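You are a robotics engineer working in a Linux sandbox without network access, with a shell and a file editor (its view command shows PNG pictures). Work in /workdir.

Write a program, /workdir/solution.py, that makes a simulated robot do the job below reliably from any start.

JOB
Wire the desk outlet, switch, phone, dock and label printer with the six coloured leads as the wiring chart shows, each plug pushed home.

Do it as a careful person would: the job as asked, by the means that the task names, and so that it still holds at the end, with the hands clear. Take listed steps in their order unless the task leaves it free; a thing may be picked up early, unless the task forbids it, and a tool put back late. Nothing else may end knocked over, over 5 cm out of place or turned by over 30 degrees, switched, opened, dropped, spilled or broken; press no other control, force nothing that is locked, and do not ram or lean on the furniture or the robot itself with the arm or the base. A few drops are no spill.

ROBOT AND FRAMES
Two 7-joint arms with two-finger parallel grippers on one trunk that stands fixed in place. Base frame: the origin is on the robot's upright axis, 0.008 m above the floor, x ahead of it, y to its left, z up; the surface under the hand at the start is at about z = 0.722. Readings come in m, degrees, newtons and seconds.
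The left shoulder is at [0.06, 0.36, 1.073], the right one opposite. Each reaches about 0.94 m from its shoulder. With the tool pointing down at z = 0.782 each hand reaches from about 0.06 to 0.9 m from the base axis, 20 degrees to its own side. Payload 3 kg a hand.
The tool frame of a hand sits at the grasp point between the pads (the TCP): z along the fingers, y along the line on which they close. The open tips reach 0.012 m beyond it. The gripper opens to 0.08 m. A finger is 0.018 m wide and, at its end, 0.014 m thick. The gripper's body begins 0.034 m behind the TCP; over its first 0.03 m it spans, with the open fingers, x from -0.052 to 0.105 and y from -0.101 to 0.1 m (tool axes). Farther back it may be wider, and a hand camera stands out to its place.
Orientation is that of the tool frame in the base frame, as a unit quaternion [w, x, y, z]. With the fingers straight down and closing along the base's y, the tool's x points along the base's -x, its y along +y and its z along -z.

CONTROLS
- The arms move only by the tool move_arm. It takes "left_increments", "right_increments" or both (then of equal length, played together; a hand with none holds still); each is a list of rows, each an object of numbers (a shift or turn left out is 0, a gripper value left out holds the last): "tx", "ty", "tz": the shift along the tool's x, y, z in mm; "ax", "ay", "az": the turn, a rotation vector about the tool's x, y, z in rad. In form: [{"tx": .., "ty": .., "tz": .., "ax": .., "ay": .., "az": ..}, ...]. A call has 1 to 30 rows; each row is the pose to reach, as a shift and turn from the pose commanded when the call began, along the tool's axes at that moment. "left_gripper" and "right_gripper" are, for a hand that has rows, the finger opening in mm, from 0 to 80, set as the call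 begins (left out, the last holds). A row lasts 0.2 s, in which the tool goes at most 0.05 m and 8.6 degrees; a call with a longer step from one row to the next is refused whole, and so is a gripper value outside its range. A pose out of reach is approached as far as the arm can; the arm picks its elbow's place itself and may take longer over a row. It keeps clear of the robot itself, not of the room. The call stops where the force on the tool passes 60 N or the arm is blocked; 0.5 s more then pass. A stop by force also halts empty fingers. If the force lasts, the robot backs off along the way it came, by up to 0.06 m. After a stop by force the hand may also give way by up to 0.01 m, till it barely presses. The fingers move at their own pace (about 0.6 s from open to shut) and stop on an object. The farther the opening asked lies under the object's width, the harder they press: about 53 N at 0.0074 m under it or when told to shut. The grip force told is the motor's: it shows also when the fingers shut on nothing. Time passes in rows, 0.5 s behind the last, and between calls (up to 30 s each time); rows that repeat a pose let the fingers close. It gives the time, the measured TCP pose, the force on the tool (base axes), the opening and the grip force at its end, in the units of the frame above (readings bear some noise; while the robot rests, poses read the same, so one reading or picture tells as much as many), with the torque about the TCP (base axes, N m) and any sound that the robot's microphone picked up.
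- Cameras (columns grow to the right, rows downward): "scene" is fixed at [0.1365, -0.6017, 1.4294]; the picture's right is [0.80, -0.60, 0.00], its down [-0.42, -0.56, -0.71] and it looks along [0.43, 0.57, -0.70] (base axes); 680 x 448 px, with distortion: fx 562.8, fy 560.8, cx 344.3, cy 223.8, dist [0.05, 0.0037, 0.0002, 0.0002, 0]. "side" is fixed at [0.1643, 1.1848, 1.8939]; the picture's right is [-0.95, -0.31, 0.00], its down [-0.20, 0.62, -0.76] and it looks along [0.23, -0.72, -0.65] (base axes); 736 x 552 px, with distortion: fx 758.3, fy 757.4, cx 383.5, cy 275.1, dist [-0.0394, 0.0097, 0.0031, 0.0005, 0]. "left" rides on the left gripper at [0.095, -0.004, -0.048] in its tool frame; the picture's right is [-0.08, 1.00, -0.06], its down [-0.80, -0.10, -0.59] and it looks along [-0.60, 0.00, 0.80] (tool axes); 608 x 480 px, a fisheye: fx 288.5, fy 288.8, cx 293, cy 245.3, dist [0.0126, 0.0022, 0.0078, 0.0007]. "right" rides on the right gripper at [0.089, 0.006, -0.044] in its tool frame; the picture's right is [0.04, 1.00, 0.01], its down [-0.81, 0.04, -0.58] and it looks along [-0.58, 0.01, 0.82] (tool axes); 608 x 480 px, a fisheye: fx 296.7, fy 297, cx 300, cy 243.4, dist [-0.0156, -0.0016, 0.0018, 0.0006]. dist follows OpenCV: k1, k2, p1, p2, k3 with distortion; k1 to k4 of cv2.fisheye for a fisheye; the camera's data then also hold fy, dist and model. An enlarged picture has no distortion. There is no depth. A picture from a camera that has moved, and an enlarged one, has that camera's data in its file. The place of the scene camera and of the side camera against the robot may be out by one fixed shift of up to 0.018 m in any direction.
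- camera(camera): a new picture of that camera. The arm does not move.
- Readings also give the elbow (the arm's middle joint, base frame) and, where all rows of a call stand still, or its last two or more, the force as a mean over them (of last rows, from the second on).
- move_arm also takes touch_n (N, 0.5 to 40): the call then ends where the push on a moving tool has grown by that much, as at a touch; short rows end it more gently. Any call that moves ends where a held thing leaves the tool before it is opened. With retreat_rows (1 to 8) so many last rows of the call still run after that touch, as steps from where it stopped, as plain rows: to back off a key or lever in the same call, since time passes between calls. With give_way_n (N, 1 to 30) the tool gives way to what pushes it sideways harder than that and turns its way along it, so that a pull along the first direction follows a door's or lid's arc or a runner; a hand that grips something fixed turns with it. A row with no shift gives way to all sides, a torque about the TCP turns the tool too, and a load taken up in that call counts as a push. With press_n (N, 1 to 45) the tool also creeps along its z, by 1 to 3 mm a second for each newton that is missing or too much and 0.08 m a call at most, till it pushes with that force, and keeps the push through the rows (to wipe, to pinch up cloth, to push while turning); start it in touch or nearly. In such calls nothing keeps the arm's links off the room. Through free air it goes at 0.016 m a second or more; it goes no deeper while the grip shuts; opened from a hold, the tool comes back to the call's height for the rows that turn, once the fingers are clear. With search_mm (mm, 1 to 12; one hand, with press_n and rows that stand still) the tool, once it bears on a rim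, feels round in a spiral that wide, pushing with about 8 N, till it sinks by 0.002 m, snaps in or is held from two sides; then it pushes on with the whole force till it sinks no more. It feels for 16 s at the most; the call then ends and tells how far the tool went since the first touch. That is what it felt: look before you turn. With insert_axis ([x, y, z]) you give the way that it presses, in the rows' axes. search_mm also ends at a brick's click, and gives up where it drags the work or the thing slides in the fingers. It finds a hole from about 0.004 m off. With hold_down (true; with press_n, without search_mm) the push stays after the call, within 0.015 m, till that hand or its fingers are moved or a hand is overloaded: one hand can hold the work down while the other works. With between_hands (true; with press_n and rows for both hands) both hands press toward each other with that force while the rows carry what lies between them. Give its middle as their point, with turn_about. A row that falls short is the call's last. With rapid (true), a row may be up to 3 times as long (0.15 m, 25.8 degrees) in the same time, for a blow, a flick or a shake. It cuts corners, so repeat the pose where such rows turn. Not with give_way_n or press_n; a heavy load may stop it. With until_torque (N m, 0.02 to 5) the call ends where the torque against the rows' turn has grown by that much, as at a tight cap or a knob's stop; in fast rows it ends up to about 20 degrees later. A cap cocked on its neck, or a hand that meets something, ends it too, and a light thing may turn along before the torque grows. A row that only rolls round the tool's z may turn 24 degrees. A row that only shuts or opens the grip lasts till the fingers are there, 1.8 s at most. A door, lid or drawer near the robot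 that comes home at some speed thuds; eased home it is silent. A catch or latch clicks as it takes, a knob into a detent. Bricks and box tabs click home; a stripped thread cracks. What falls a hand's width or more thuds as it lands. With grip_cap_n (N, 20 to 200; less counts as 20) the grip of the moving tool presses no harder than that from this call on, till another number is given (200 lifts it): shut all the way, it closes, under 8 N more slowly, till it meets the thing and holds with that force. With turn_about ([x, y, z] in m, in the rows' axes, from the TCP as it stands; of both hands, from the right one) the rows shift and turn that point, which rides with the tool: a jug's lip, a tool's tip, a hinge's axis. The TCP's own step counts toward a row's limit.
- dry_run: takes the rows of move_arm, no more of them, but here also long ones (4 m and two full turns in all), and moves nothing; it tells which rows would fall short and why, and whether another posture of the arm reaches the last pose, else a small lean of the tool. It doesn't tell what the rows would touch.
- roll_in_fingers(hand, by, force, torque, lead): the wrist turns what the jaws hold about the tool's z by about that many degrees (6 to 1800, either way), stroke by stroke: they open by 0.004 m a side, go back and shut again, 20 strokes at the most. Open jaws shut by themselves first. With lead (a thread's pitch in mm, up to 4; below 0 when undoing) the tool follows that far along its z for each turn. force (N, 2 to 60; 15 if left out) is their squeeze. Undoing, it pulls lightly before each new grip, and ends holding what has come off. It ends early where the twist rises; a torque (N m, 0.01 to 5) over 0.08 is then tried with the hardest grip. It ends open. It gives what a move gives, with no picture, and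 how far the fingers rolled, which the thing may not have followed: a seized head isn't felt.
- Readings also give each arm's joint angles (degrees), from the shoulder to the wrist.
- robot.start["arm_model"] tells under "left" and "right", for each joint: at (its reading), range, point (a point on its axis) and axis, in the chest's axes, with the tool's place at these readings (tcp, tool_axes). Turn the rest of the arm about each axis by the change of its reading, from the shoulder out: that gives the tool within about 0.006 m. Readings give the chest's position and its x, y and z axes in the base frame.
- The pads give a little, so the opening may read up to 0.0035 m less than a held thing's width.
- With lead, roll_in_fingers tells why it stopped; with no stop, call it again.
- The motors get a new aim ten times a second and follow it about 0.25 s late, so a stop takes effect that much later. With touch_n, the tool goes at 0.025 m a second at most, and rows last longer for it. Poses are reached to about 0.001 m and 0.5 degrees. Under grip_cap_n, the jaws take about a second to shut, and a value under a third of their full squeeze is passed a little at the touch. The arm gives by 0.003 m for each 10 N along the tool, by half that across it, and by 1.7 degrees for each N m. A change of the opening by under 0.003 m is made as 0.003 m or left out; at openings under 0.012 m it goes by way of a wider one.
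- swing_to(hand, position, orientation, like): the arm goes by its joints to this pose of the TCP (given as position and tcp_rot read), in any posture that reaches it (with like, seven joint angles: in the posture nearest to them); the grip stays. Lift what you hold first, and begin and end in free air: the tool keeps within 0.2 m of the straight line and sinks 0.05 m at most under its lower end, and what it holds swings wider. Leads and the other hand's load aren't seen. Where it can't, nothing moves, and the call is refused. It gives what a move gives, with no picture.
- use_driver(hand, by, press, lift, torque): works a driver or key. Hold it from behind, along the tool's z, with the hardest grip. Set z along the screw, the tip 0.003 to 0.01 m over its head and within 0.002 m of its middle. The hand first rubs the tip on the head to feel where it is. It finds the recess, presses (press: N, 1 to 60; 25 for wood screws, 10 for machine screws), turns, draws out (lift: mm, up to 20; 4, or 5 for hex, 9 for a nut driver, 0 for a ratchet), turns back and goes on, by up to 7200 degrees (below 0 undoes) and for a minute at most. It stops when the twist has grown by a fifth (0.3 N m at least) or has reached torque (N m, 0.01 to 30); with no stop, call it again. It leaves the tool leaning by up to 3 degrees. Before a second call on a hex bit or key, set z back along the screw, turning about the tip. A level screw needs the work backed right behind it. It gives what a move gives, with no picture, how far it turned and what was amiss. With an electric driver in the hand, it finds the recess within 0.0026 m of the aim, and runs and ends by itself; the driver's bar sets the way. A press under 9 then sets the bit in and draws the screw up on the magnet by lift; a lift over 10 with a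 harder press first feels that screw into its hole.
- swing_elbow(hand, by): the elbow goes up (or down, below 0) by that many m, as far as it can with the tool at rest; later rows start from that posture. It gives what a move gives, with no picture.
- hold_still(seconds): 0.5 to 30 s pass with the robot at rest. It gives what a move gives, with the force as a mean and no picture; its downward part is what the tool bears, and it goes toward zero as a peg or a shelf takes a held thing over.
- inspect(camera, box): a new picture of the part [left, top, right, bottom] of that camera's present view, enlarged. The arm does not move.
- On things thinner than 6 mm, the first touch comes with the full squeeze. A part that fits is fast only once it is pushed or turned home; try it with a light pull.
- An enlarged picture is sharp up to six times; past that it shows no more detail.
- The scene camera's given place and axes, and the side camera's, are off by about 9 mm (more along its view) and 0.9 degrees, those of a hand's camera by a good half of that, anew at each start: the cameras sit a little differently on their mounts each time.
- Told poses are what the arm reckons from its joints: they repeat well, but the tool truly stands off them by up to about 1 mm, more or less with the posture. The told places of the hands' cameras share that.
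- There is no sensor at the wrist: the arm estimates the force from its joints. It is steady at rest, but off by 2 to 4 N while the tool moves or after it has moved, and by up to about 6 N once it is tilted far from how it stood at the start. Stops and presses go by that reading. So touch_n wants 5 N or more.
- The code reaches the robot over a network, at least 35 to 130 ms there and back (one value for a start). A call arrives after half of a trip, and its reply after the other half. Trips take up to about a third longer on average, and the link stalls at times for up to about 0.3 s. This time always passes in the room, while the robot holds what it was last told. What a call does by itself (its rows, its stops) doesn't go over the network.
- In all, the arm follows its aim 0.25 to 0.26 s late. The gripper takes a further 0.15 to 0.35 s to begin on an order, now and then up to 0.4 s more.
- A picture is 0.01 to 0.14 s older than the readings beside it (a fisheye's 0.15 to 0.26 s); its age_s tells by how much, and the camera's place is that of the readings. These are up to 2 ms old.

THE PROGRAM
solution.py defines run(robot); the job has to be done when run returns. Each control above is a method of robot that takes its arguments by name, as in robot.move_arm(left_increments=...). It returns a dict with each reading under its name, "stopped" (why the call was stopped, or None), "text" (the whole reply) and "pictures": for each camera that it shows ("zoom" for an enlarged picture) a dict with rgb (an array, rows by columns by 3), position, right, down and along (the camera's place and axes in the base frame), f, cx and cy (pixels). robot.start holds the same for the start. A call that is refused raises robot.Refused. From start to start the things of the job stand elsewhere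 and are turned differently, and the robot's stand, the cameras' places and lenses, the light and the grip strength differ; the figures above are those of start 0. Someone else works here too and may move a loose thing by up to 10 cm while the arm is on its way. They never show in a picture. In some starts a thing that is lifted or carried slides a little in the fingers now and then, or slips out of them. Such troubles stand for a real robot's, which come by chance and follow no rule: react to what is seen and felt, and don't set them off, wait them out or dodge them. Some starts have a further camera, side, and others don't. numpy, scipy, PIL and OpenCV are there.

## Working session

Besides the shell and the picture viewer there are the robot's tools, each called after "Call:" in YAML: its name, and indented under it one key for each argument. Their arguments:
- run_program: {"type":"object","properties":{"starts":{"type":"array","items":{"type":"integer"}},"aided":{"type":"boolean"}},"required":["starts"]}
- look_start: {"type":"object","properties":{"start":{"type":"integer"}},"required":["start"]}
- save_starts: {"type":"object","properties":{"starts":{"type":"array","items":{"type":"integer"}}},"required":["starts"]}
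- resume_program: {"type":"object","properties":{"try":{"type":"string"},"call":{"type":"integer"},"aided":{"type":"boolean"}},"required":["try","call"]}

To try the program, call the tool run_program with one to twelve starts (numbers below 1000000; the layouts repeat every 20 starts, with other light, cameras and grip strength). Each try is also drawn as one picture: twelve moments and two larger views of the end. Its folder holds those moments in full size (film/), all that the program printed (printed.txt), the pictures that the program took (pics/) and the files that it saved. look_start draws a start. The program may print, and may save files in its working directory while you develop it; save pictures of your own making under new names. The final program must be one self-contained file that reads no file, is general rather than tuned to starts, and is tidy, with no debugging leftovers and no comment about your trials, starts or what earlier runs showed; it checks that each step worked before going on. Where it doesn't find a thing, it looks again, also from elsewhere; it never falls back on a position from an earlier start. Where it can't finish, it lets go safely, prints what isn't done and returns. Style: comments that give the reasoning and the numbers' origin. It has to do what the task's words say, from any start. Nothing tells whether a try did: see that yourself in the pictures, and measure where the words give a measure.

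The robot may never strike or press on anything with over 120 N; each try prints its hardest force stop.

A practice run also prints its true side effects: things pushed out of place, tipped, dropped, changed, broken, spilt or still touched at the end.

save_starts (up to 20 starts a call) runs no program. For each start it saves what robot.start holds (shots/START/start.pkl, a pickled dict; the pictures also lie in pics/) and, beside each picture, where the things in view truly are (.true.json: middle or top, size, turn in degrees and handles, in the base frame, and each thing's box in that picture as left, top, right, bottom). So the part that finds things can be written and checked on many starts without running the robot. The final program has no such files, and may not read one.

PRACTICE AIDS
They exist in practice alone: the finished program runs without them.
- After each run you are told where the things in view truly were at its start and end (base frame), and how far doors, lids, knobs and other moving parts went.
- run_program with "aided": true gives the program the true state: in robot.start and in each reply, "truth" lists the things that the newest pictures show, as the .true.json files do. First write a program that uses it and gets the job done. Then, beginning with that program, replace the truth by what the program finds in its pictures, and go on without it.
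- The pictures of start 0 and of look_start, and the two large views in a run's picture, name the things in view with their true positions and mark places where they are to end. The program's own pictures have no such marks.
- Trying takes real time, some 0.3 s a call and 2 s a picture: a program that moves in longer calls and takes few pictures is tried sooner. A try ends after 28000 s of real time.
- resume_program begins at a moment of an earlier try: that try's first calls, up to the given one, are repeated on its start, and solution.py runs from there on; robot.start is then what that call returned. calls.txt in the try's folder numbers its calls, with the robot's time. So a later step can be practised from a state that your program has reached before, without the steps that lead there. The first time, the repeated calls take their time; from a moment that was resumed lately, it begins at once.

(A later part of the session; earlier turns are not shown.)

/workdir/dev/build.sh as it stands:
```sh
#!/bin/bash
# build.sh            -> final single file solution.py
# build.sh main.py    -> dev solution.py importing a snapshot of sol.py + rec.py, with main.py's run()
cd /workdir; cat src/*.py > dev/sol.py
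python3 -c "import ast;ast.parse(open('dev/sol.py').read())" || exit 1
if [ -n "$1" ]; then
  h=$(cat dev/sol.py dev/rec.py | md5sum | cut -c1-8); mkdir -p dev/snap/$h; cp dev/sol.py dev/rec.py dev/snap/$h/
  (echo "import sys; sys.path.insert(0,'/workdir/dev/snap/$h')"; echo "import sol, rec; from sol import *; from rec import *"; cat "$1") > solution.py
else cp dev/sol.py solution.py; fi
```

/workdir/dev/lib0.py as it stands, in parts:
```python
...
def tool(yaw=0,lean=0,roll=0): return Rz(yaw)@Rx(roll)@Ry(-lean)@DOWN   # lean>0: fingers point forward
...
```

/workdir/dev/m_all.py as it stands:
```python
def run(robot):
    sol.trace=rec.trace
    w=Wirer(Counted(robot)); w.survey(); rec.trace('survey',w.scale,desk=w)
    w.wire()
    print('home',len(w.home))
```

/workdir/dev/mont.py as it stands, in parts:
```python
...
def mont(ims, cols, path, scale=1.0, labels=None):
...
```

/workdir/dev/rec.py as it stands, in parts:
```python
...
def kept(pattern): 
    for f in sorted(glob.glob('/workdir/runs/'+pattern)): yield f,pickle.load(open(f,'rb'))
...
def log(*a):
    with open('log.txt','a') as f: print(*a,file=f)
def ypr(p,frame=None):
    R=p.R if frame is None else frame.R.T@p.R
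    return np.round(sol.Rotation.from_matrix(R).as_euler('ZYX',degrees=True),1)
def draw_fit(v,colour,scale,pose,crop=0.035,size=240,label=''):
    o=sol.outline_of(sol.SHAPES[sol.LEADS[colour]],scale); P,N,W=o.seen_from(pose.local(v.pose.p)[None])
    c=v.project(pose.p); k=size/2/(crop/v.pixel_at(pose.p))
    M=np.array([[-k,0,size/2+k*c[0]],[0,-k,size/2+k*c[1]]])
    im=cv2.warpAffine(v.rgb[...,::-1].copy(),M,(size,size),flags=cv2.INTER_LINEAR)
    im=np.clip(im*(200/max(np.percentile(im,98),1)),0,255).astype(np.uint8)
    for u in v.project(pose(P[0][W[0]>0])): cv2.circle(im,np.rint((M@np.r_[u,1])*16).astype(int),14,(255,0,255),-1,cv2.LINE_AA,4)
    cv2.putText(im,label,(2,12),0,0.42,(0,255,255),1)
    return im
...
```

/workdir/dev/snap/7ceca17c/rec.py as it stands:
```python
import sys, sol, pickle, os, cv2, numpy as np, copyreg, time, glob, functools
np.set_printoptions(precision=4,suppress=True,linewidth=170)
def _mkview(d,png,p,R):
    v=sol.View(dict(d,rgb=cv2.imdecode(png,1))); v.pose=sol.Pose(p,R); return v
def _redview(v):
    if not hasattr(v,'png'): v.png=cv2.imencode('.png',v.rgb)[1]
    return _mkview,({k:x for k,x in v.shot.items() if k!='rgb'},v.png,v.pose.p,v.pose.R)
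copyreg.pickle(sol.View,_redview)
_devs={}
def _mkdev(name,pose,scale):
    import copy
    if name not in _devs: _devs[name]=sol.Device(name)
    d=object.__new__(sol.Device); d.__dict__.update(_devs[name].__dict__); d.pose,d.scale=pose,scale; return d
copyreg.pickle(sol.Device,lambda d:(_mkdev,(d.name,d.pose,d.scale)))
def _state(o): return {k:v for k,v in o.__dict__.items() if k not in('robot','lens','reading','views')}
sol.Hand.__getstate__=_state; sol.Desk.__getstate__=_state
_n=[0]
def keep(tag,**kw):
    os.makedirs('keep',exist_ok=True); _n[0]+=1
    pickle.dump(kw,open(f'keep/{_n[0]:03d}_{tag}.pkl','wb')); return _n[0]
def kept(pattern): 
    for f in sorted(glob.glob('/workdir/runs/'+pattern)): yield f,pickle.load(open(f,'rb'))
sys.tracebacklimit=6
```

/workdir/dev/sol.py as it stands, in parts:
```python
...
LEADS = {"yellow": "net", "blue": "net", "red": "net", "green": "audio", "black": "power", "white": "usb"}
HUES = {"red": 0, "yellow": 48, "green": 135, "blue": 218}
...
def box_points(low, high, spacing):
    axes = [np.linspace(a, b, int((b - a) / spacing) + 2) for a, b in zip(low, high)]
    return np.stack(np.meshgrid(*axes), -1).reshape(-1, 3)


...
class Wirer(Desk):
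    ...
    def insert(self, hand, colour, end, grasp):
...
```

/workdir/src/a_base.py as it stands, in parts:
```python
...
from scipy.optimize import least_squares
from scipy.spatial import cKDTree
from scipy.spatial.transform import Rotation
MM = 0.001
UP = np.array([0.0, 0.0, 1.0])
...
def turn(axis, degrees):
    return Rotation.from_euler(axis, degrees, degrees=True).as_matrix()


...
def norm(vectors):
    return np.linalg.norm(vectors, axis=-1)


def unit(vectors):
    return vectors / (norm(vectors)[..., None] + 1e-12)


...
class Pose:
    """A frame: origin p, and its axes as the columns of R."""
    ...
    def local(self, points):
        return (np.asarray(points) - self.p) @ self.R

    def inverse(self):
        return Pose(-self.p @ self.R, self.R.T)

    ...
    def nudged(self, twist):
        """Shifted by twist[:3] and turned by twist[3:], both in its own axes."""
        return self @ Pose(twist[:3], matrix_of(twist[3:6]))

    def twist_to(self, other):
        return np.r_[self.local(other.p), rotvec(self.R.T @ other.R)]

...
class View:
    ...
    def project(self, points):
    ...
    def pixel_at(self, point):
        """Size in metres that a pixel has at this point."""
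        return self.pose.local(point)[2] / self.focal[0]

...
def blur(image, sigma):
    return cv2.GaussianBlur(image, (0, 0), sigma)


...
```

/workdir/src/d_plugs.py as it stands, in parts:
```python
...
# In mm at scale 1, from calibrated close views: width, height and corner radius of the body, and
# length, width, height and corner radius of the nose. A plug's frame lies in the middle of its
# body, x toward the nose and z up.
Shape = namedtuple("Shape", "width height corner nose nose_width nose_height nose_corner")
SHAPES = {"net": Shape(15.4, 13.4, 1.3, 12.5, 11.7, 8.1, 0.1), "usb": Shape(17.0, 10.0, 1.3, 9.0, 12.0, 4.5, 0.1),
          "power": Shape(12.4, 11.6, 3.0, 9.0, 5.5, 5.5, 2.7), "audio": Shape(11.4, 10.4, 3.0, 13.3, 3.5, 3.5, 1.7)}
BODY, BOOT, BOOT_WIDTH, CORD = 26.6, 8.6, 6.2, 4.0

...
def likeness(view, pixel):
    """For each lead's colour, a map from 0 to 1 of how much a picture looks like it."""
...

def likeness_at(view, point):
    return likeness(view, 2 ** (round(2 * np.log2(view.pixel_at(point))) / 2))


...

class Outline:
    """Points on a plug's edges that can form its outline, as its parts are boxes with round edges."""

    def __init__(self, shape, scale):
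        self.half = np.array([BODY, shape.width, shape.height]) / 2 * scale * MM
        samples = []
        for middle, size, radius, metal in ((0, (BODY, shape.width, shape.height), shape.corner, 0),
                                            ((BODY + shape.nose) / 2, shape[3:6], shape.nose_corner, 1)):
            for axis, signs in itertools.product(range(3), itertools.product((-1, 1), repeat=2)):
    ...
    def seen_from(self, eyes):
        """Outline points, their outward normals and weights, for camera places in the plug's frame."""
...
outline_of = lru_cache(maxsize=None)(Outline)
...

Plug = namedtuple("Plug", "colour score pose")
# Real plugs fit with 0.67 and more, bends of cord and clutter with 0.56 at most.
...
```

```bash
cd /workdir && cat > dev/sum.py <<'E'
import sys,re
for run in sys.argv[1:]:
    print('==',run); cur=[]
    for l in open(f'/workdir/runs/{run}/log.txt'):
        w=l.split()
        if len(w)<2: continue
        if w[1]=='plan': cur=[w[0].split('|')[0],re.sub(r"[(',)]",'',' '.join(w[2:6]))]+[' '.join(re.findall(r'crowd \S+ lean \S+|NO GRASP',l))]
        elif w[1]=='mouth': cur.append('m'+''.join(l.split('mouth')[1].strip()))
        elif w[1]=='held': cur.append('h'+w[2]+w[-1])
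        elif w[1]=='push':
            d,f=re.findall(r'\[(\S+) ',l); cur.append('%s:%.0f%s'%(d,float(f),'*' if 'snap' in l else '')) if float(f)>3.5 else None
        elif w[1]=='search': cur.append('SEARCH'+w[2])
        elif w[1] in('touched',): cur.append(w[1]+w[2])
        elif w[1]=='carried' and w[2]=='False': cur.append('CARRYSTOP')
        elif w[1]=='RESULT': print(*cur,w[-1]); cur=[]
E
python3 dev/sum.py 011_start0 011_start7 | cut -c1-330
```

```text
== 011_start0
149 black SWITCH 0 left crowd 2.9 lean 8 h0.61#6 h0.67#7 -3.2:6 -2.1:9 -1.1:13 -1.1:19 -1.1:23 -0.9:30 -0.5:35 -0.5:40 -0.5:47 h0.57#8 True
193 black OUTLET 1 left crowd 6.1 lean 8 False
207 black OUTLET 1 left crowd 5.8 lean 8 False
221 black OUTLET 1 left crowd 6.5 lean 8 False
235 yellow OUTLET 0 left crowd 0.0 lean 8 h0.74#22 m[0.0 0.1 0.5] -10.7:6 -9.5:9 -9.1:13 -8.0:16 -7.3:20 -5.3:20 -3.6:21* -3.1:26 SEARCH[-3.2 h0.73#23 False
275 yellow OUTLET 0 left crowd 0.5 lean 8 CARRYSTOP h0.59#28 h0.65#29 m[0.0 -0.1 0.7] -10.6:8 -10.6:12 -10.6:18 SEARCH[-0.7 h0.66#30 True
311 yellow SWITCH 1 left crowd 0.4 lean 22 h0.82#35 m[0.0 -0.6 0.8] -2.6:5 -1.5:8 1.8:4* 2.4:11 2.4:14 2.3:21 2.3:27 h0.75#36 True
354 blue SWITCH 2 left crowd 0.0 lean 8 h0.79#41 m[0.0 -0.0 0.5] -7.7:5 -5.1:5 -4.7:9 -3.6:12 -3.0:18 1.1:9* 1.2:15 1.1:22 1.1:28 h0.72#42 True
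395 blue PHONE 0 right crowd 0.0 lean 8 h0.53#47 m[0.0 -0.1 1.2] h0.75#48 m[0.0 -0.3 1.0] h0.78#49 m[0.0 0.1 1.2] -8.5:4 -5.9:6 -4.7:10 -4.5:13 -0.9:10* -0.4:14 0.4:17 0.4:22 0.4:27 h0.72#50 True
442 green DOCK 1 right crowd 9.7 lean 8 False
458 green PHONE 1 right crowd 4.1 lean 0 False
474 green DOCK 1 right crowd 9.7 lean 8 False
490 green PHONE 1 right crowd 2.9 lean 0 h0.63#64 m[0.0 0.4 0.9] -7.0:4 -4.5:4 -3.8:6 -2.8:8 -1.7:11 1.4:10* 2.3:12 2.3:17 2.3:23 2.3:28 h0.63#65 True
532 white PRINTER 0 right crowd 0.1 lean 22 h0.71#70 m[0.0 -0.2 0.4] h0.72#71 m[0.0 -0.6 0.4] -8.3:4 -7.7:8 -6.3:11 -4.1:10 -2.1:10* -2.1:16 -2.0:23 -2.1:30 h0.82#72 True
572 white DOCK 2 right crowd 0.4 lean 15 h0.66#77 m[0.0 -0.1 0.8] h0.72#78 m[0.0 0.1 0.8] -9.1:5 -9.1:10 -9.1:17 SEARCH[-1.2 h0.79#79 True
608 red PHONE 2 right crowd 1.6 lean 8 h0.55#84 m[0.0 0.3 1.4] h0.58#85 m[0.0 0.1 1.6] -6.4:7 -6.3:9 -6.3:16 -6.3:22 -6.4:28 -6.3:35 -6.3:41 -6.3:46 SEARCH[4.0 h0.62#86 True
653 red DOCK 0 right crowd 0.0 lean 8 h0.68#91 m[0.0 -0.1 0.8] h0.71#92 m[0.0 -0.0 0.7] -12.4:4 -12.4:10 -12.4:17 SEARCH[-3.6 h0.65#93 False
691 red DOCK 0 right crowd 1.1 lean 8 CARRYSTOP h0.57#98 h0.78#99 m[0.0 0.2 1.1] -13.5:10 -13.5:14 SEARCH[-5.7 h0.73#100 False
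725 red DOCK 0 right crowd 0.8 lean 8 CARRYSTOP h0.49#105 -13.1:7 -13.1:13 SEARCH[-10.7 h0.66#106 False
== 011_start7
151 black SWITCH 0 left crowd 3.4 lean 8 False
165 black OUTLET 1 left crowd 3.7 lean 15 False
179 black SWITCH 0 left crowd 1.0 lean 8 h0.55#12 m[0.0 -0.0 0.1] h0.56#13 m[0.0 -0.0 0.4] h0.55#14 m[0.0 -0.1 0.1] -8.6:4 -8.6:11 -8.6:14 SEARCH[-3.3 h0.65#15 False
218 black OUTLET 1 left crowd 5.5 lean 15 False
232 yellow OUTLET 0 left crowd 0.0 lean 22 h0.82#23 m[0.0 0.2 0.7] h0.81#24 -12.0:7 -12.1:12 SEARCH[-6.9 h0.79#25 False
267 yellow SWITCH 1 left crowd 0.0 lean 8 h0.73#30 m[0.0 0.1 0.4] -11.2:5 -8.8:4 -7.9:7 -6.8:10 -4.6:8 -2.4:8* -2.3:14 -2.3:20 -2.2:28 h0.63#31 True
309 yellow OUTLET 0 left crowd 0.0 lean 8 CARRYSTOP h0.80#37 -12.6:8 -12.6:15 SEARCH[-0.6 h0.73#38 True
343 blue SWITCH 2 left crowd 0.1 lean 8 h0.57#43 m[0.0 0.1 0.5] -7.7:5 -5.9:5 -5.9:12 -5.1:14 -4.1:16 -3.1:22 -1.8:25 -1.0:28 0.8:30* h0.67#44 True
385 blue PHONE 0 right crowd 0.0 lean 15 h0.80#49 m[0.0 0.0 0.5] -6.3:4 -3.7:4 -2.6:8 -2.2:12 -1.7:17 -0.6:19 2.0:19 3.0:23* 3.5:27 h0.68#50 True
428 green DOCK 1 right crowd 0.0 lean 8 h0.65#55 m[0.0 0.0 0.3] h0.70#56 m[0.0 -0.2 0.2] -4.0:9 -4.0:15 -4.1:21 -4.1:26 -4.1:32 -4.0:38 -4.1:45 SEARCH[2.3 h0.66#57 True
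474 green PHONE 1 right crowd 2.1 lean 8 touched3.05 h0.65#62 m[0.0 -0.1 0.7] h0.75#63 m[0.0 -0.1 1.0] h0.70#64 -7.8:8 -7.8:14 -7.8:20 -7.6:27 -7.6:32 -7.6:35 -7.6:41 -7.7:50 SEARCH[-7.4 h0.83#65 False
521 green PHONE 1 right crowd 0.0 lean 22 h0.77#70 m[0.0 -0.0 1.0] h0.80#71 m[0.0 -0.0 1.2] -13.4:6 -13.5:10 -13.5:16 SEARCH[-7.0 h0.80#72 False
557 green PHONE 1 right crowd 0.0 lean 8 h0.63#77 h0.76#78 h0.77#79 -12.5:4 -11.5:4 -6.9:5 -5.0:4 -3.0:4 -0.7:4 -0.0:8 0.6:13 0.6:17 1.2:18 1.4:22 2.2:26 2.3:32 2.3:38 h0.83#80 True
603 white PRINTER 0 right crowd 0.1 lean 22 h0.60#85 m[0.0 -0.7 0.2] h0.80#86 m[0.0 -0.3 -0.1] h0.81#87 m[0.0 -0.3 -0.2] -9.0:7 -9.0:13 SEARCH[-7.0 h0.70#88 False
641 white DOCK 2 right crowd 0.0 lean 8 h0.74#93 m[-0.0 -0.2 0.4] h0.77#94 m[0.0 -0.4 0.4] -2.6:4 -0.6:6 -0.4:10 0.6:14 2.5:16 2.8:19 3.0:25 3.1:31 3.6:36 h0.85#95 True
684 white PRINTER 0 right crowd 0.0 lean 22 h0.68#100 m[0.0 0.6 -0.4] h0.84#101 m[0.0 1.0 -1.1] h0.69#102 m[0.0 0.9 -0.3] h0.70#103 True
730 red PHONE 2 right crowd 0.0 lean 8 h0.80#108 m[0.0 0.5 0.8] -2.5:5 -1.3:8 0.7:10 2.7:11 4.0:10* 4.1:15 4.0:23 4.1:28 h0.74#109 True
774 red DOCK 0 right crowd 2.9 lean 8 h0.64#114 m[0.0 0.2 -0.0] h0.71#115 m[-0.0 0.2 -0.1] -4.3:5 -3.2:9 -3.2:16 -3.0:19 -2.9:24 -2.4:30 -2.2:36 2.8:25 2.8:34 3.1:36 h0.64#116 True
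```

```bash
cd /workdir && cat > dev/fits.py <<'E'
import sys; sys.path.insert(0,'/workdir/dev')
from rec import *; from sol import *; from mont import mont
def get(run,n): return next(kept(f'{run}/keep/{int(n):03d}_*'))[1]
if __name__=='__main__':
    size,cols,crop=int(sys.argv[1]),int(sys.argv[2]),float(sys.argv[3]); ims=[]
    for a in sys.argv[4:]:
        if 'start' in a: run=a; continue
        d=get(run,a); p=d['plugs'][0]
        ims.append(draw_fit(d['views'][0],p.colour,d['desk'].scale,p.pose,crop,size,f'{run[9:]}#{a} {p.score:.2f}'))
    mont(ims,cols,'/workdir/v/a.png')
E
python3 dev/fits.py 330 5 0.02 011_start0 7 22 35 64 71 85 011_start7 14 56 64 87 2>&1 | tail
```

```text
(no output)
```

View /workdir/v/a.png

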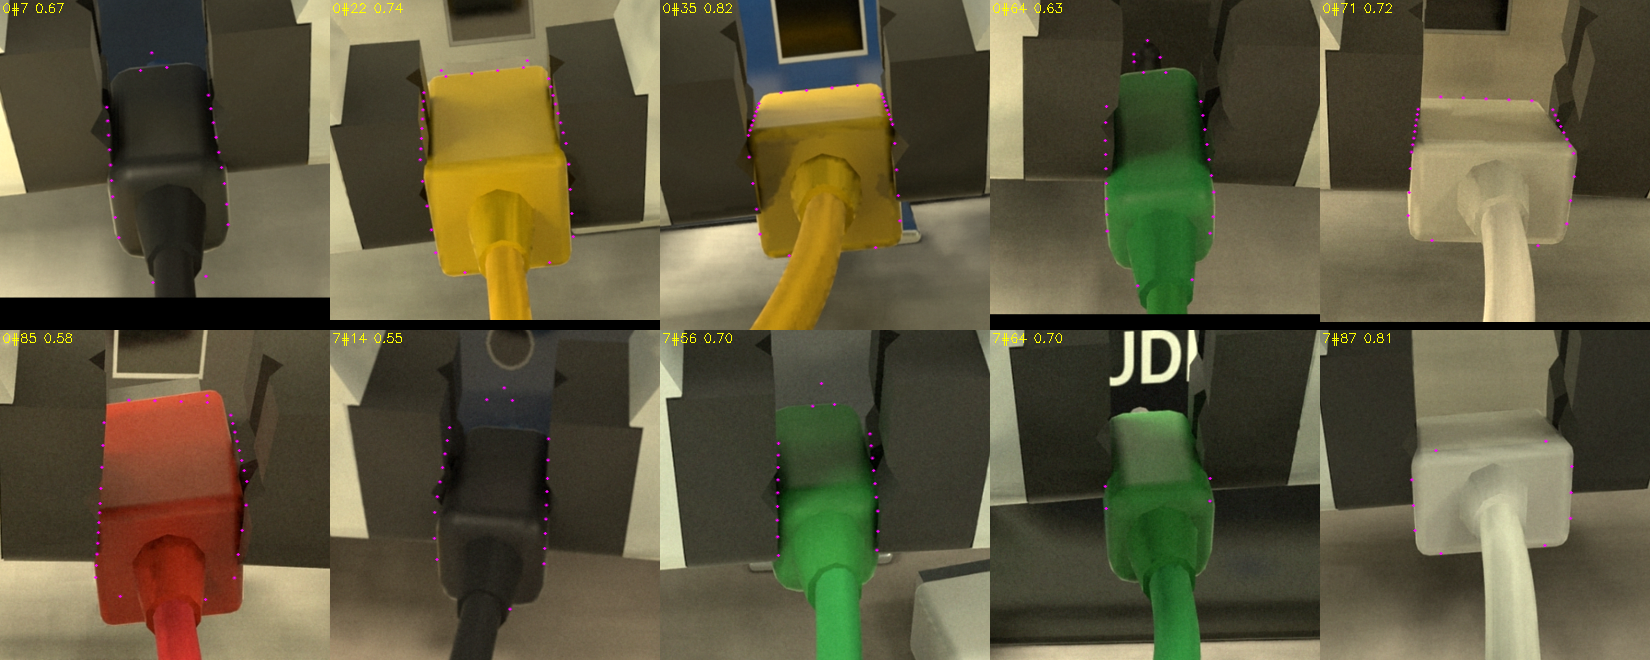

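```bash
cd /workdir && grep -v -E "^[0-9]+ [0-9.]+ s (move_arm|inspect|camera|hold_still)$" runs/011_start7/calls.txt | head -8; grep -v -E "^[0-9]+ [0-9.]+ s (move_arm|inspect|camera|hold_still)$" runs/011_start1/calls.txt | head -3; awk -F'|' '$1>=684 && $1<=712' runs/011_start7/log.txt | cut -c1-170; grep -A16 -m1 search runs/011_start0/log.txt | cut -c1-250 | grep -v -E "^(left|right|chest)"; python3 dev/sum.py 011_start1 | cut -c1-200
```

```text
684|1318s study #97 red0.80[-47,-521,7] whi0.77[-17,-461,26]
684|1318s plan white ('PRINTER', 0) right [-17.0 -461.1 26.1] #98 ypr[-3.3 -6.7 -3.3] cost 1.2 crowd 0.0 lean 22 grip[-6.0 0.0 7.5] open 29 stance[-3.3 -6.7 -0.0]
686|1322s hover 0.78 [-0.6 0.1 0.7] #99
688|1324s gripped 16.20 16.92 [-0.8 1.1 -0.8] 
689|1332s carried True [-1.5 0.3 -0.7] 16.20 
690|1333s held 0.68 [1.7 0.4 1.8 0.2 -15.4 -1.8] #100
690|1333s mouth [0.0 0.6 -0.4] 
692|1337s held 0.84 [-0.3 0.1 -2.0 0.1 12.0 -0.2] #101
692|1337s mouth [0.0 1.0 -1.1] 
694|1342s held 0.69 [-0.5 0.1 3.1 0.2 -22.5 1.2] #102
694|1342s mouth [0.0 0.9 -0.3] 
696|1352s tip [-24.6 0.3 -5.6] 
697|1354s tip [-25.0 0.2 -5.4] 
698|1360s tip [-12.9 0.3 15.5] 
699|1363s push 9.00 [-24.5 -0.4 13.6] [-37.7 0.1 11.8]  
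700|1369s push 7.00 [-22.7 -0.9 14.1] [-40.1 0.3 15.5]  
701|1375s push 5.00 [-22.0 -1.1 14.6] [-38.6 -0.1 15.6]  
702|1381s push 3.00 [-21.2 -1.7 15.2] [-38.8 0.2 16.3]  
703|1387s push 1.00 [-20.7 -2.1 15.5] [-39.5 0.9 15.7]  
704|1393s push -1.00 [-20.1 -2.6 16.2] [-39.3 -1.3 14.5]  
705|1399s push -3.00 [-19.6 -3.3 17.2] [-40.0 0.2 14.7]  
706|1404s push -5.00 [-17.2 -3.2 15.3] [-50.8 1.9 22.1]  
708|1416s push -7.00 [-1.1 -1.4 10.2] [-45.4 1.1 19.1]  
709|1422s push -9.00 [-0.8 -1.3 10.1] [-46.6 0.7 19.3]  
710|1425s push -11.00 [-0.7 0.1 10.1] [-42.1 3.1 16.2]  
711|1428s push -13.00 [-0.5 0.1 10.0] [-42.4 1.6 18.7]  
712|1432s push -15.00 [-0.5 0.3 9.9] [-45.0 4.3 17.1]  
258|363s search [-3.2 0.2 1.0] time_s: 426.4
== 011_start1
151 black SWITCH 0 left crowd 0.0 lean 0 h0.55#6 m[0.0 0.0 0.1] h0.60#7 m[0.0 0.0 0.4] -8.1:5 -8.0:11 -8.0:19 SEARCH[-3.7 h0.65#8 False
188 black OUTLET 1 left crowd 7.0 lean 8 False
202 black OUTLET 1 left crowd 7.5 lean 8 False
216 black OUTLET 1 left crowd 6.2 lean 0 False
230 yellow OUTLET 0 left crowd 0.0 lean 8 h0.81#22 m[0.0 0.2 0.3] -8.7:4 -7.4:8 -5.3:6 -4.7:12 -3.7:17 -3.0:21 1.0:14* 1.0:18 1.0:28 h0.69#23 True
271 yellow SWITCH 1 left crowd 0.5 lean 8 h0.82#28 m[0.0 0.1 0.0] -10.4:6 -9.4:9 -6.5:9 -6.1:13 -5.3:18 -1.2:11* -0.5:15 -0.5:22 -0.5:27 h0.64#29 True
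310 blue SWITCH 2 left crowd 0.0 lean 8 h0.77#34 m[0.0 0.2 0.3] -9.4:4 -8.2:7 -5.7:4 -5.5:7 -4.7:11 -3.4:16 0.5:11* 0.5:16 0.6:25 h0.64#35 True
350 blue PHONE 0 left crowd 0.1 lean 8 h0.76#40 m[0.0 0.4 1.0] h0.74#41 m[0.0 0.4 0.7] -5.9:6 -4.3:11 -4.3:16 -3.4:22 -2.9:26 -1.7:28 -1.4:32 3.9:20* 4.0:25 4.1:31 h0.66#42 True
396 green DOCK 1 right crowd 0.0 lean 8 h0.71#47 m[0.0 0.0 0.4] h0.72#48 m[0.0 0.2 0.4] -8.3:5 -7.4:8 -6.1:10 -5.6:12 -3.7:14 -3.7:21 -3.8:25 -3.8:32 -3.7:39 -3.4:46 SEARCH[-3.8 h0.78#49 False
443 green PHONE 1 left crowd 3.9 lean 8 False
457 green PHONE 1 left crowd 2.4 lean 8 CARRYSTOP h0.80#57 -19.3:4 -19.4:5 -19.1:5 -18.8:5 -19.4:6 -20.1:5 -22.4:4 -23.0:6 -23.7:4 -24.4:6 -24.5:8 -24.6:6 -24.9:5 -25.1:7 SEARCH[-17.7 h0.82#58 False
515 green PHONE 1 left crowd 0.8 lean 15 h0.77#63 m[0.0 0.2 1.3] -7.1:6 -6.3:8 -3.6:7 -3.0:11 -2.1:16 -1.8:19 -1.0:22 2.9:15* 2.9:22 2.9:29 h0.67#64 True
558 white PRINTER 0 right crowd 4.2 lean 22 False
572 white DOCK 2 right crowd 0.1 lean 22 h0.77#72 m[0.0 0.2 0.5] -4.7:5 -3.3:10 -2.9:13 -2.2:16 1.9:13* 1.9:19 1.9:23 2.0:30 h0.82#73 True
611 white PRINTER 0 right crowd 0.0 lean 22 h0.83#78 m[0.0 0.0 0.2] h0.65#79 -9.5:8 -9.6:14 SEARCH[-7.6 h0.81#80 False
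646 white PRINTER 0 right crowd 0.3 lean 22 h0.56#85 m[0.0 0.1 -0.0] h0.77#86 m[0.0 -0.0 0.1] h0.55#87 m[0.0 0.1 -0.0] -3.0:7 -3.0:14 -3.1:16 -3.1:23 -3.0:30 -1.3:34 0.2:34 1.5:38 1.5:44 h0.71#88 True
692 red PHONE 2 right crowd 0.0 lean 8 h0.70#93 m[0.0 0.5 0.8] h0.70#94 m[0.0 0.3 0.8] -13.1:8 -11.9:12 -11.5:14 SEARCH[-7.7 h0.75#95 False
729 red PHONE 2 right crowd 0.8 lean 15 CARRYSTOP h0.73#100 -23.7:30 SEARCH[-24.9 h0.63#101 False
765 red DOCK 0 right crowd 0.1 lean 8 h0.79#107 m[0.0 0.4 0.6] -11.3:7 -8.7:4 -7.4:7 -5.1:8 -4.6:12 -4.4:16 -3.8:20 -3.7:26 0.8:19* 0.9:26 h0.70#108 True
806 red PHONE 2 left crowd 0.0 lean 8 CARRYSTOP h0.72#113 -13.6:5 -12.4:8 -12.0:11 -11.7:15 SEARCH[-6.7 h0.78#114 False
```

```bash
cd /workdir
cp src/d_plugs.py dev/old_plugs1.py
python3 - <<'E'
p='src/d_plugs.py'; s=open(p).read()
a=s.index('class Outline:'); b=s.index('Plug = namedtuple')
s=s[:a]+'''def rounded_box(size, radius):
    """Points on the corners of a box with round edges."""
    steps = np.array([step for step in itertools.product(range(5), repeat=3) if sum(step) == 4], float)
    corner = np.array(size) / 2 - radius + radius * unit(steps)
    return np.concatenate([corner * signs for signs in itertools.product((-1, 1), repeat=3)])


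@lru_cache(maxsize=None)
def plug_parts(colour, scale):
    """Points whose convex hulls are a plug's body, nose, boot and the first bit of its cord."""
    shape, angles = SHAPES[LEADS[colour]], np.radians(np.arange(0, 360, 20))

    def section(x, width, height):
        if width == height:
            return np.c_[np.full(len(angles), x), np.cos(angles) * width / 2, np.sin(angles) * width / 2]
        return np.array([[x, y * width / 2, z * height / 2] for y in (-1, 1) for z in (-1, 1)])

    tip, size = BODY / 2 + shape.nose, np.array([shape.nose_width, shape.nose_height])
    # The last 2 mm of a nose taper; the boot is a cone from 7.3 to 5.2 mm across.
    parts = ([rounded_box((BODY, shape.width, shape.height), shape.corner)],
             [section(BODY / 2, *size), section(tip - 2, *size), section(tip, *(size - 1.8))],
             [section(-BODY / 2, 7.3, 7.3), section(-BODY / 2 - BOOT, 5.2, 5.2)],
             [section(-BODY / 2 - BOOT, CORD, CORD), section(-BODY / 2 - BOOT - 20, 2 * CORD, 2 * CORD) - 2 * UP])
    return [np.concatenate(part) * scale * MM for part in parts]


def inside_hull(points, corners):
    """How far, in pixels, points lie inside the convex hull of the corners."""
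    lines = ConvexHull(corners).equations
    return -(points @ lines[:, :2].T + lines[:, 2]).max(1)


def outline(view, parts, pose, spacing, fingers=()):
    """Points along the plug's outline in a view, in its own frame; outward normals; which are on the nose."""
    eye, pixel = pose.local(view.pose.p), view.pixel_at(pose.p)
    pictured, found = [view.project(pose(part)) for part in parts], []
    for index, covers in enumerate(((2, 3), (0,), (0, 3))):
        ring = ConvexHull(pictured[index]).vertices
        ring = np.r_[ring, ring[0]]
        way = np.r_[0, np.cumsum(norm(np.diff(pictured[index][ring], axis=0)))] * pixel
        stations = np.arange(0, way[-1], spacing)
        points = np.array([np.interp(stations, way, values) for values in parts[index][ring].T]).T
        along = np.diff(parts[index][ring], axis=0)[np.searchsorted(way, stations, "right") - 1]
        uv, shows = view.project(pose(points)), np.ones(len(points), bool)
        for other in covers:
            shows &= inside_hull(uv, pictured[other]) * pixel < -0.3 * MM
        for finger in fingers:
            beyond = points[:, 0] > pose.local(finger)[:, 0].mean() - 7 * MM
            shows &= ~beyond | (inside_hull(uv, view.project(finger)) * pixel < -MM)
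        found.append(np.c_[points, unit(np.cross(along, points - eye)), np.full(len(points), index == 1)][shows])
    found = np.concatenate(found)
    return found[:, :3], found[:, 3:6], found[:, 6] > 0


def edge_evidence(view, colour, points, normals, metal, band, reach):
    """From 0 to 1, how much the picture looks like the plug's rim at steps of band / 2 along the normals."""
    image = edge_layers(view, colour, rounded_pixel(view, points[0]), band)
    along = unit(np.cross(normals, points - view.pose.p))
    lines = points[:, None] + normals[:, None] * np.arange(-reach - 4, reach + 5)[:, None] * band / 2
    strip = np.mean([cv2.remap(image, view.project(lines + along[:, None] * k * 0.4 * MM).astype(np.float32), None,
                               cv2.INTER_LINEAR, borderMode=cv2.BORDER_REPLICATE) for k in (-1, 0, 1)], 0)
    step = norm(strip[:, 3:-5, :3] - strip[:, 5:-3, :3])
    # Weak and strong edges count nearly alike, down to the level of the grain.
    edge = step / (ndimage.maximum_filter1d(step, 7) + 0.04)
    inner, outer = strip[:, :-8, 3], strip[:, 8:, 3]
    alike = np.where(metal[:, None], 1 - inner, (1 + inner - outer) / 2 * (0.5 + 0.5 * inner))
    # White and black differ so little from desk and fingers that mostly their edges have to tell.
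    by_colour = 0.9 if colour in HUES else 0.5
    return edge * (1 - by_colour + by_colour * alike)


@lru_cache(maxsize=12)
def edge_layers(view, colour, pixel, band):
    layers = blur(np.dstack([view.rgb.astype(np.float32), likeness(view, pixel)[colour]]), max(0.4 * band / pixel, 0.5))
    layers[..., :3] = np.log(layers[..., :3] + 12)
    return layers


def fit_plug(views, colour, scale, guess, spread, floor=-np.inf, bands=(2.4, 1.5, 1.0, 0.7), fingers=()):
    """The pose whose outline lies best on the edges in the views, and how well, from 0 to 1.

    A cloud of poses round the guess (spread: mm and degrees along its axes) is drawn again and
    again round its best members, while the edges are sought in ever narrower bands (mm)."""
    parts, dice, pose = plug_parts(colour, scale), np.random.default_rng(0), guess
    spread = np.r_[np.array(spread[:3]) * MM, np.radians(spread[3:])]
    reach, half = 12, parts[0].max(0)
    for band in np.array(bands) * MM:
        tables, slopes = [], []
        for view in views:
            points, normals, metal = outline(view, parts, pose, 2 * bands[-1] * MM, fingers)
            tables.append(edge_evidence(view, colour, pose(points), normals @ pose.R.T, metal, band, reach))
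            slopes.append(np.c_[normals, np.cross(points, normals)] / (band / 2))
        table, slopes, so_far = np.concatenate(tables).astype(np.float32), np.concatenate(slopes), guess.twist_to(pose)

        def match(twists):
            columns = (twists @ slopes.T + reach).astype(np.float32)
            return cv2.remap(table, columns, np.indices(columns.shape, np.float32)[1], cv2.INTER_LINEAR).mean(1)

        middle, root = np.zeros(6), np.diag(spread * np.sqrt(band / MM / bands[0]))
        for _ in range(8):
            twists = middle + dice.standard_normal((500, 6)) @ root.T
            upward = pose.R[2] + np.cross(pose.R[2], twists[:, 3:])
            sunk = floor - (pose(twists[:, :3])[:, 2] - abs(upward) @ half)
            merit = match(twists) - 0.03 * np.maximum(sunk / MM - 1.5, 0) - 0.004 * norm((so_far + twists) / spread) ** 2
            best = twists[np.argsort(merit)[-30:]]
            root = np.linalg.cholesky(0.8 * (best - middle).T @ (best - middle) / len(best) + 0.2 * root @ root.T)
            middle = best.mean(0)
        pose = pose.nudged(middle)
    return float(match(middle[None])[0]), pose


'''+s[b:]
s=s.replace('''def likeness_at(view, point):
    return likeness(view, 2 ** (round(2 * np.log2(view.pixel_at(point))) / 2))
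''','''def rounded_pixel(view, point):
    """A pixel's size in steps of 1.4, so that the maps made for one point serve for others."""
    return 2 ** (round(2 * np.log2(view.pixel_at(point))) / 2)


def likeness_at(view, point):
    return likeness(view, rounded_pixel(view, point))
''')
s=s.replace(" nose_height nose_corner"," nose_height").replace(", 8.1, 0.1)",", 8.1)").replace(", 4.5, 0.1)",", 4.5)").replace("5.5, 5.5, 2.7)","5.5, 5.5)").replace("3.5, 3.5, 1.7)","3.5, 3.5)").replace("length, width, height and corner radius of the nose","length, width and height of the nose").replace("BODY, BOOT, BOOT_WIDTH, CORD = 26.6, 8.6, 6.2, 4.0","BODY, BOOT, CORD = 26.6, 8.6, 4.0")
open(p,'w').write(s)
E
sed -i 's/^from scipy.spatial import cKDTree/from scipy.spatial import ConvexHull, cKDTree/' src/a_base.py
python3 - <<'E'
p='/workdir/dev/rec.py'; s=open(p).read()
s=s.replace("size=240,label=''):","size=240,label='',fingers=(),spacing=0.0014):").replace("o=sol.outline_of(sol.SHAPES[sol.LEADS[colour]],scale); P,N,W=o.seen_from(pose.local(v.pose.p)[None])","P=sol.outline(v,sol.plug_parts(colour,scale),pose,spacing,fingers)[0]").replace("pose(P[0][W[0]>0])","pose(P)")
open(p,'w').write(s)
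E
dev/build.sh dev/m_all.py
cat > dev/t5.py <<'E'
import sys; sys.path.insert(0,'/workdir/dev')
from rec import *; from sol import *; from mont import mont
# refit study data with the new fit; also find best body size per colour
from collections import defaultdict
res=defaultdict(list); t=time.time(); n=0
for f,d in kept('011_*/keep/*study*'):
    desk=d['desk']
    for p in d['plugs']:
        if norm(p.pose.p-d['point'])>0.04 or p.pose.p[2]-desk.level>0.009: continue
        g=Pose(p.pose.p+[0.002,-0.001,0.002],turn('z',p.pose.yaw+4))
        s,q=fit_plug(d['views'],p.colour,desk.scale,g,(3,3,5,25,10,10),desk.level); n+=1
        res[p.colour].append([p.score,s,(p.pose.p[2]-desk.level)*1000,(q.p[2]-desk.level)*1000,*abs(ypr(p.pose)[1:]),*abs(ypr(q)[1:]),norm(p.pose.p-q.p)*1000])
print((time.time()-t)/n,'old s,new s,old z,new z,old|p r|,new|p r|,d')
for c,r in res.items(): print(c,len(r),np.median(r,0).round(2),'min s',np.min(r,0)[1].round(2),'max d',np.max(r,0)[-1].round(1))
E
python3 dev/t5.py 2>&1 | tail
```

```text
0.36866461772185105 old s,new s,old z,new z,old|p r|,new|p r|,d
black 13 [0.82 0.74 5.48 5.53 0.4  2.7  0.5  5.7  0.14] min s 0.63 max d 1.8
yellow 6 [0.83 0.75 6.49 6.24 0.4  1.15 0.5  1.7  0.27] min s 0.71 max d 0.4
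blue 7 [0.85 0.75 6.71 6.5  1.   1.1  1.1  1.1  0.24] min s 0.71 max d 0.4
green 12 [0.83 0.74 5.13 5.22 0.5  2.5  0.6  2.75 0.19] min s 0.6 max d 0.4
white 8 [0.83 0.74 5.36 5.31 1.1  1.9  1.1  0.4  0.13] min s 0.67 max d 0.2
red 6 [0.84 0.73 6.72 6.45 0.85 2.65 1.45 3.05 0.29] min s 0.69 max d 0.5
```

```bash
cd /workdir && cat >> src/g_grasp.py <<'E'


def fit_held(view, tool, opening, colour, scale, held, spread):
    """The score and the pose, in the tool's frame, of the plug between the fingers."""
    pads = [tool(box_points([-9, 0, -30], [9, 14, 12.5], 50) * [MM, side * MM, MM] + [0, side * opening / 2, 0])
            for side in (-1, 1)]
    score, pose = fit_plug([view], colour, scale, tool @ held, spread, bands=(1.0, 0.6, 0.35, 0.2), fingers=pads)
    return score, tool.inverse() @ pose
E
dev/build.sh dev/m_all.py
cat > dev/t6.py <<'E'
import sys; sys.path.insert(0,'/workdir/dev')
from rec import *; from sol import *; from mont import mont
from fits import get
CASES={'011_start0':[6,22,35,41,47,64,70,77,84,91],'011_start7':[12,23,30,43,49,55,62,85,93,108,114],'011_start1':[6,22,28,34,40,47,72,78,93,107]}
def pads(tool,o): return [tool(box_points([-9, 0, -30], [9, 14, 12.5], 50) * [MM, side * MM, MM] + [0, side * o / 2, 0]) for side in (-1, 1)]
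if __name__=='__main__':
  ims=[]
  for run,ns in CASES.items():
    for n in ns:
        d=get(run,n); c=d['plugs'][0].colour; sc=d['desk'].scale; o=(SHAPES[LEADS[c]].width*sc-1)*MM
        s,h=fit_held(d['views'][0],d['tool'],o,c,sc,d['held'],(2,1,1.5,5,4,1.5))
        tw=d['held'].twist_to(h)*[1000,1000,1000,57.3,57.3,57.3]
        ims.append(draw_fit(d['views'][0],c,sc,d['tool']@h,0.017,225,'%.2f %.1f %.1f %.1f|%.0f %.0f %.0f'%(s,*tw),pads(d['tool'],o),0.001))
  mont(ims,8,'v/a.png')
E
python3 dev/t6.py 2>&1 | tail
```

```text
(no output)
```

View /workdir/v/a.png

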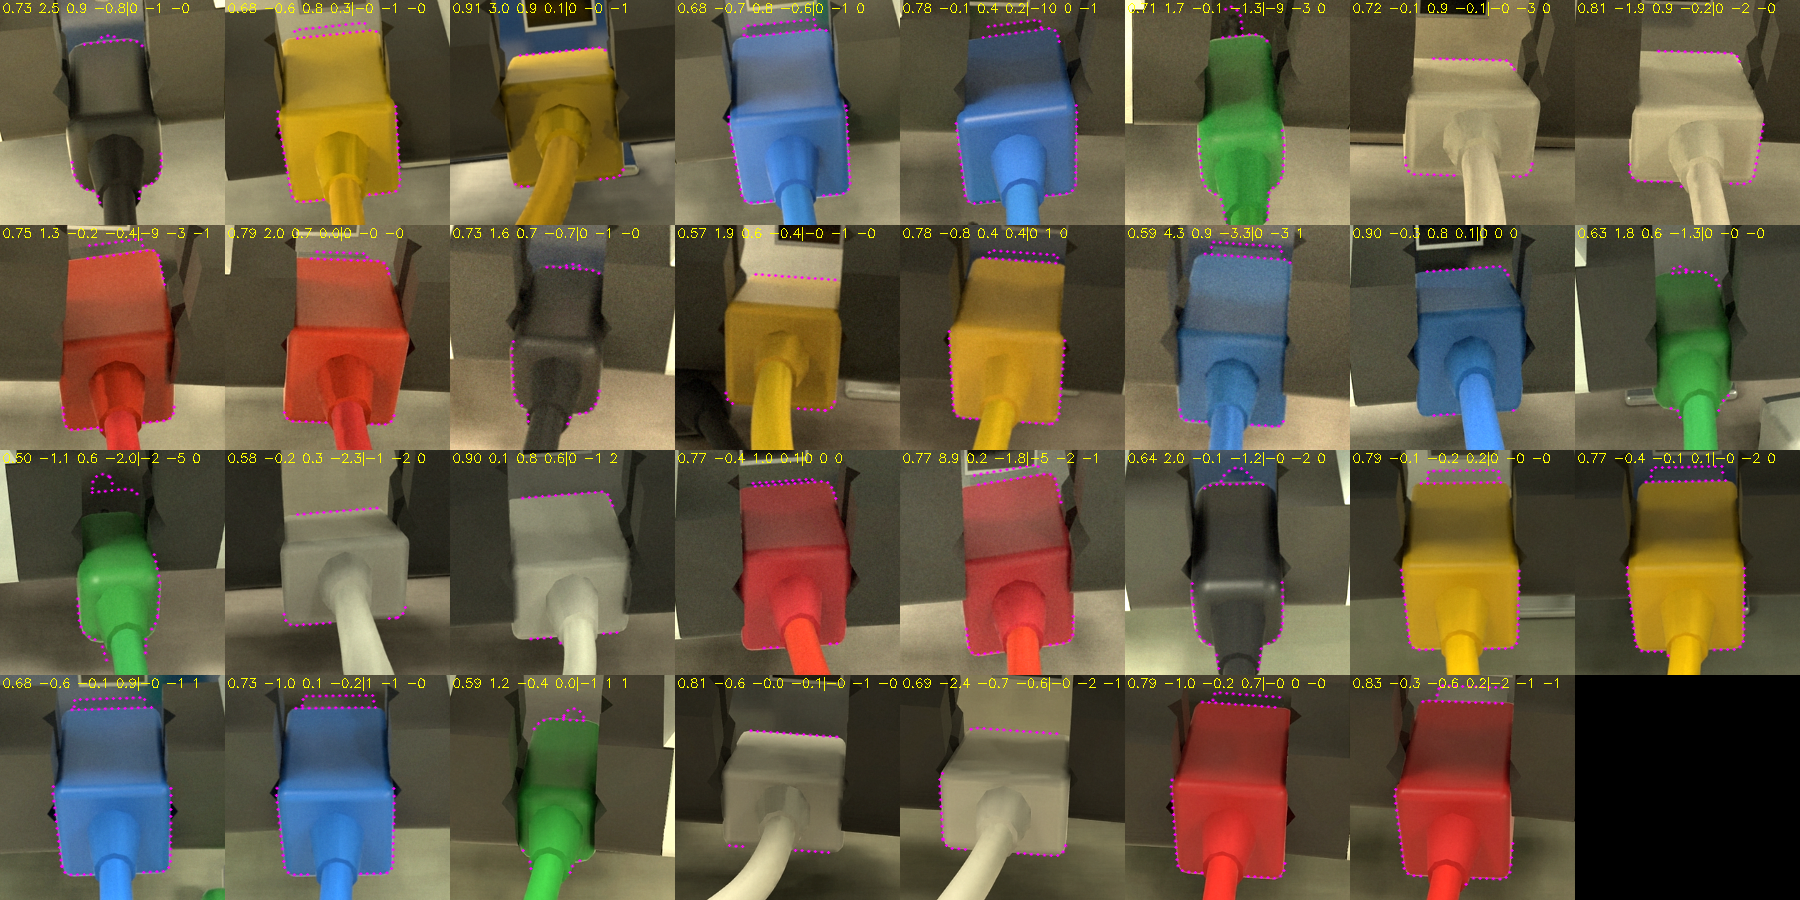

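```bash
cd /workdir && for r in 0 7; do grep -E "plan|hover|gripped|carried" runs/011_start$r/log.txt | awk '/plan/{p=$3" "$6" "; for(i=1;i<=NF;i++) if($i~/ypr|stance/) p=p" "$i" "$(i+1)" "$(i+2); else if($i~/^grip/) p=p" "$i" "$(i+2)} /hover/{h=$5" "$NF} /gripped/{g=$3"/"$4} /carried/{print p,"dy",h,g,"->",$NF}'; done | cut -c1-150; grep -B1 -A3 "#87" runs/011_start7/log.txt | head -3;  python3 dev/fits.py 600 2 0.028 011_start0 47 011_start7 62 2>&1 | tail
```

```text
black left  ypr[19.5 0.0 -9.3] grip[-3.0 14.0] stance[19.5 0.0 -0.0] dy 0.3 #5 11.30/12.74 -> 11.30
yellow left  ypr[25.1 1.3 -2.7] grip[-3.0 7.4] stance[25.1 1.3 -0.0] dy 0.1 #21 14.80/15.82 -> 14.80
yellow left  ypr[-2.3 2.4 -2.3] grip[-6.0 11.4] stance[-2.3 2.4 -10.0] dy -0.1 #27 15.20/15.82 -> 15.20
yellow left  ypr[-20.5 -0.3 -0.2] grip[-10.0 11.4] stance[-20.5 -0.3 -0.0] dy -0.1 #34 14.40/15.82 -> 14.40
blue left  ypr[20.7 1.7 -3.3] grip[-3.0 9.4] stance[20.7 1.7 0.0] dy -0.2 #40 14.40/15.82 -> 14.40
blue right  ypr[-36.4 0.3 -0.5] grip[-3.0 13.4] stance[-36.4 0.3 10.0] dy 0.3 #46 14.80/15.82 -> 14.80
green right  ypr[-28.7 -0.1 0.0] grip[1.0 13.3] stance[-43.7 -0.1 10.0] dy -0.2 #63 10.50/11.71 -> 10.50
white right  ypr[12.5 1.9 -4.1] grip[-6.0 11.6] stance[12.5 1.9 0.0] dy -0.2 #69 16.40/17.47 -> 16.40
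white right  ypr[31.0 0.9 -6.2] grip[-6.0 11.6] stance[31.0 0.9 -0.0] dy 0.3 #76 16.40/17.47 -> 16.40
red right  ypr[-14.1 1.8 -1.8] grip[-10.0 13.4] stance[-14.1 1.8 10.0] dy 0.3 #83 14.80/15.82 -> 14.80
red right  ypr[-75.5 -0.0 3.5] grip[-3.0 9.4] stance[-75.5 -0.0 -0.0] dy 0.4 #90 14.40/15.82 -> 14.40
red right  ypr[3.3 0.9 -1.9] grip[-3.0 9.4] stance[3.3 0.9 -10.0] dy -0.1 #97 15.60/15.82 -> 15.60
red right  ypr[3.5 0.7 -1.7] grip[-3.0 11.4] stance[3.5 0.7 -20.0] dy 0.2 #104 16.00/15.82 -> 16.00
black left  ypr[-15.3 -0.4 -0.8] grip[1.0 10.3] stance[-15.3 -0.4 0.0] dy 0.1 #11 11.20/12.34 -> 11.20
yellow left  ypr[14.0 0.4 0.8] grip[-3.0 9.2] stance[-1.0 0.4 -0.0] dy 0.1 #22 14.30/15.32 -> 14.30
yellow left  ypr[-27.4 -0.4 0.5] grip[-3.0 9.2] stance[-27.4 -0.4 0.0] dy 0.2 #29 14.10/15.32 -> 14.10
yellow left  ypr[0.8 -5.2 1.2] grip[-3.0 7.2] stance[0.8 -5.2 0.0] dy 0.0 #36 14.40/15.32 -> 14.30
blue left  ypr[5.9 0.8 -0.0] grip[-6.0 9.2] stance[20.9 0.8 -0.0] dy 0.2 #42 14.30/15.32 -> 14.30
blue right  ypr[-24.7 1.0 0.5] grip[-6.0 7.2] stance[-24.7 1.0 -0.0] dy -0.0 #48 14.30/15.32 -> 14.30
green right  ypr[3.3 -0.2 -2.0] grip[-6.0 9.7] stance[3.3 -0.2 0.0] dy -0.0 #54 10.20/11.34 -> 10.20
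green right  ypr[87.7 -3.9 -5.7] grip[1.0 9.7] stance[72.7 -3.9 0.0] dy 0.3 #61 9.90/11.34 -> 9.90
green right  ypr[3.0 7.6 -2.4] grip[-3.0 7.7] stance[3.0 7.6 0.0] dy -0.1 #69 10.30/11.34 -> 10.30
green right  ypr[1.4 -3.3 -2.3] grip[-10.0 5.7] stance[1.4 -3.3 0.0] dy -0.0 #76 10.30/11.34 -> 10.30
white right  ypr[11.1 1.3 -1.5] grip[-6.0 9.5] stance[11.1 1.3 0.0] dy 0.0 #84 15.90/16.92 -> 15.90
white right  ypr[36.7 0.8 -2.3] grip[-6.0 9.5] stance[21.7 0.8 0.0] dy -0.1 #92 16.20/16.92 -> 16.20
white right  ypr[-3.3 -6.7 -3.3] grip[-6.0 7.5] stance[-3.3 -6.7 -0.0] dy 0.1 #99 16.20/16.92 -> 16.20
red right  ypr[21.8 0.8 -0.2] grip[-6.0 7.2] stance[21.8 0.8 0.0] dy -0.1 #107 14.30/15.32 -> 14.30
red right  ypr[-63.9 0.9 4.0] grip[-3.0 13.2] stance[-33.9 0.9 10.0] dy 0.4 #113 13.80/15.32 -> 13.80
612|1158s mouth [0.0 -0.3 -0.1] 
614|1162s held 0.81 [-2.4 0.3 -2.8 -1.0 18.1 0.1] #87
614|1162s mouth [0.0 -0.3 -0.2] 
```

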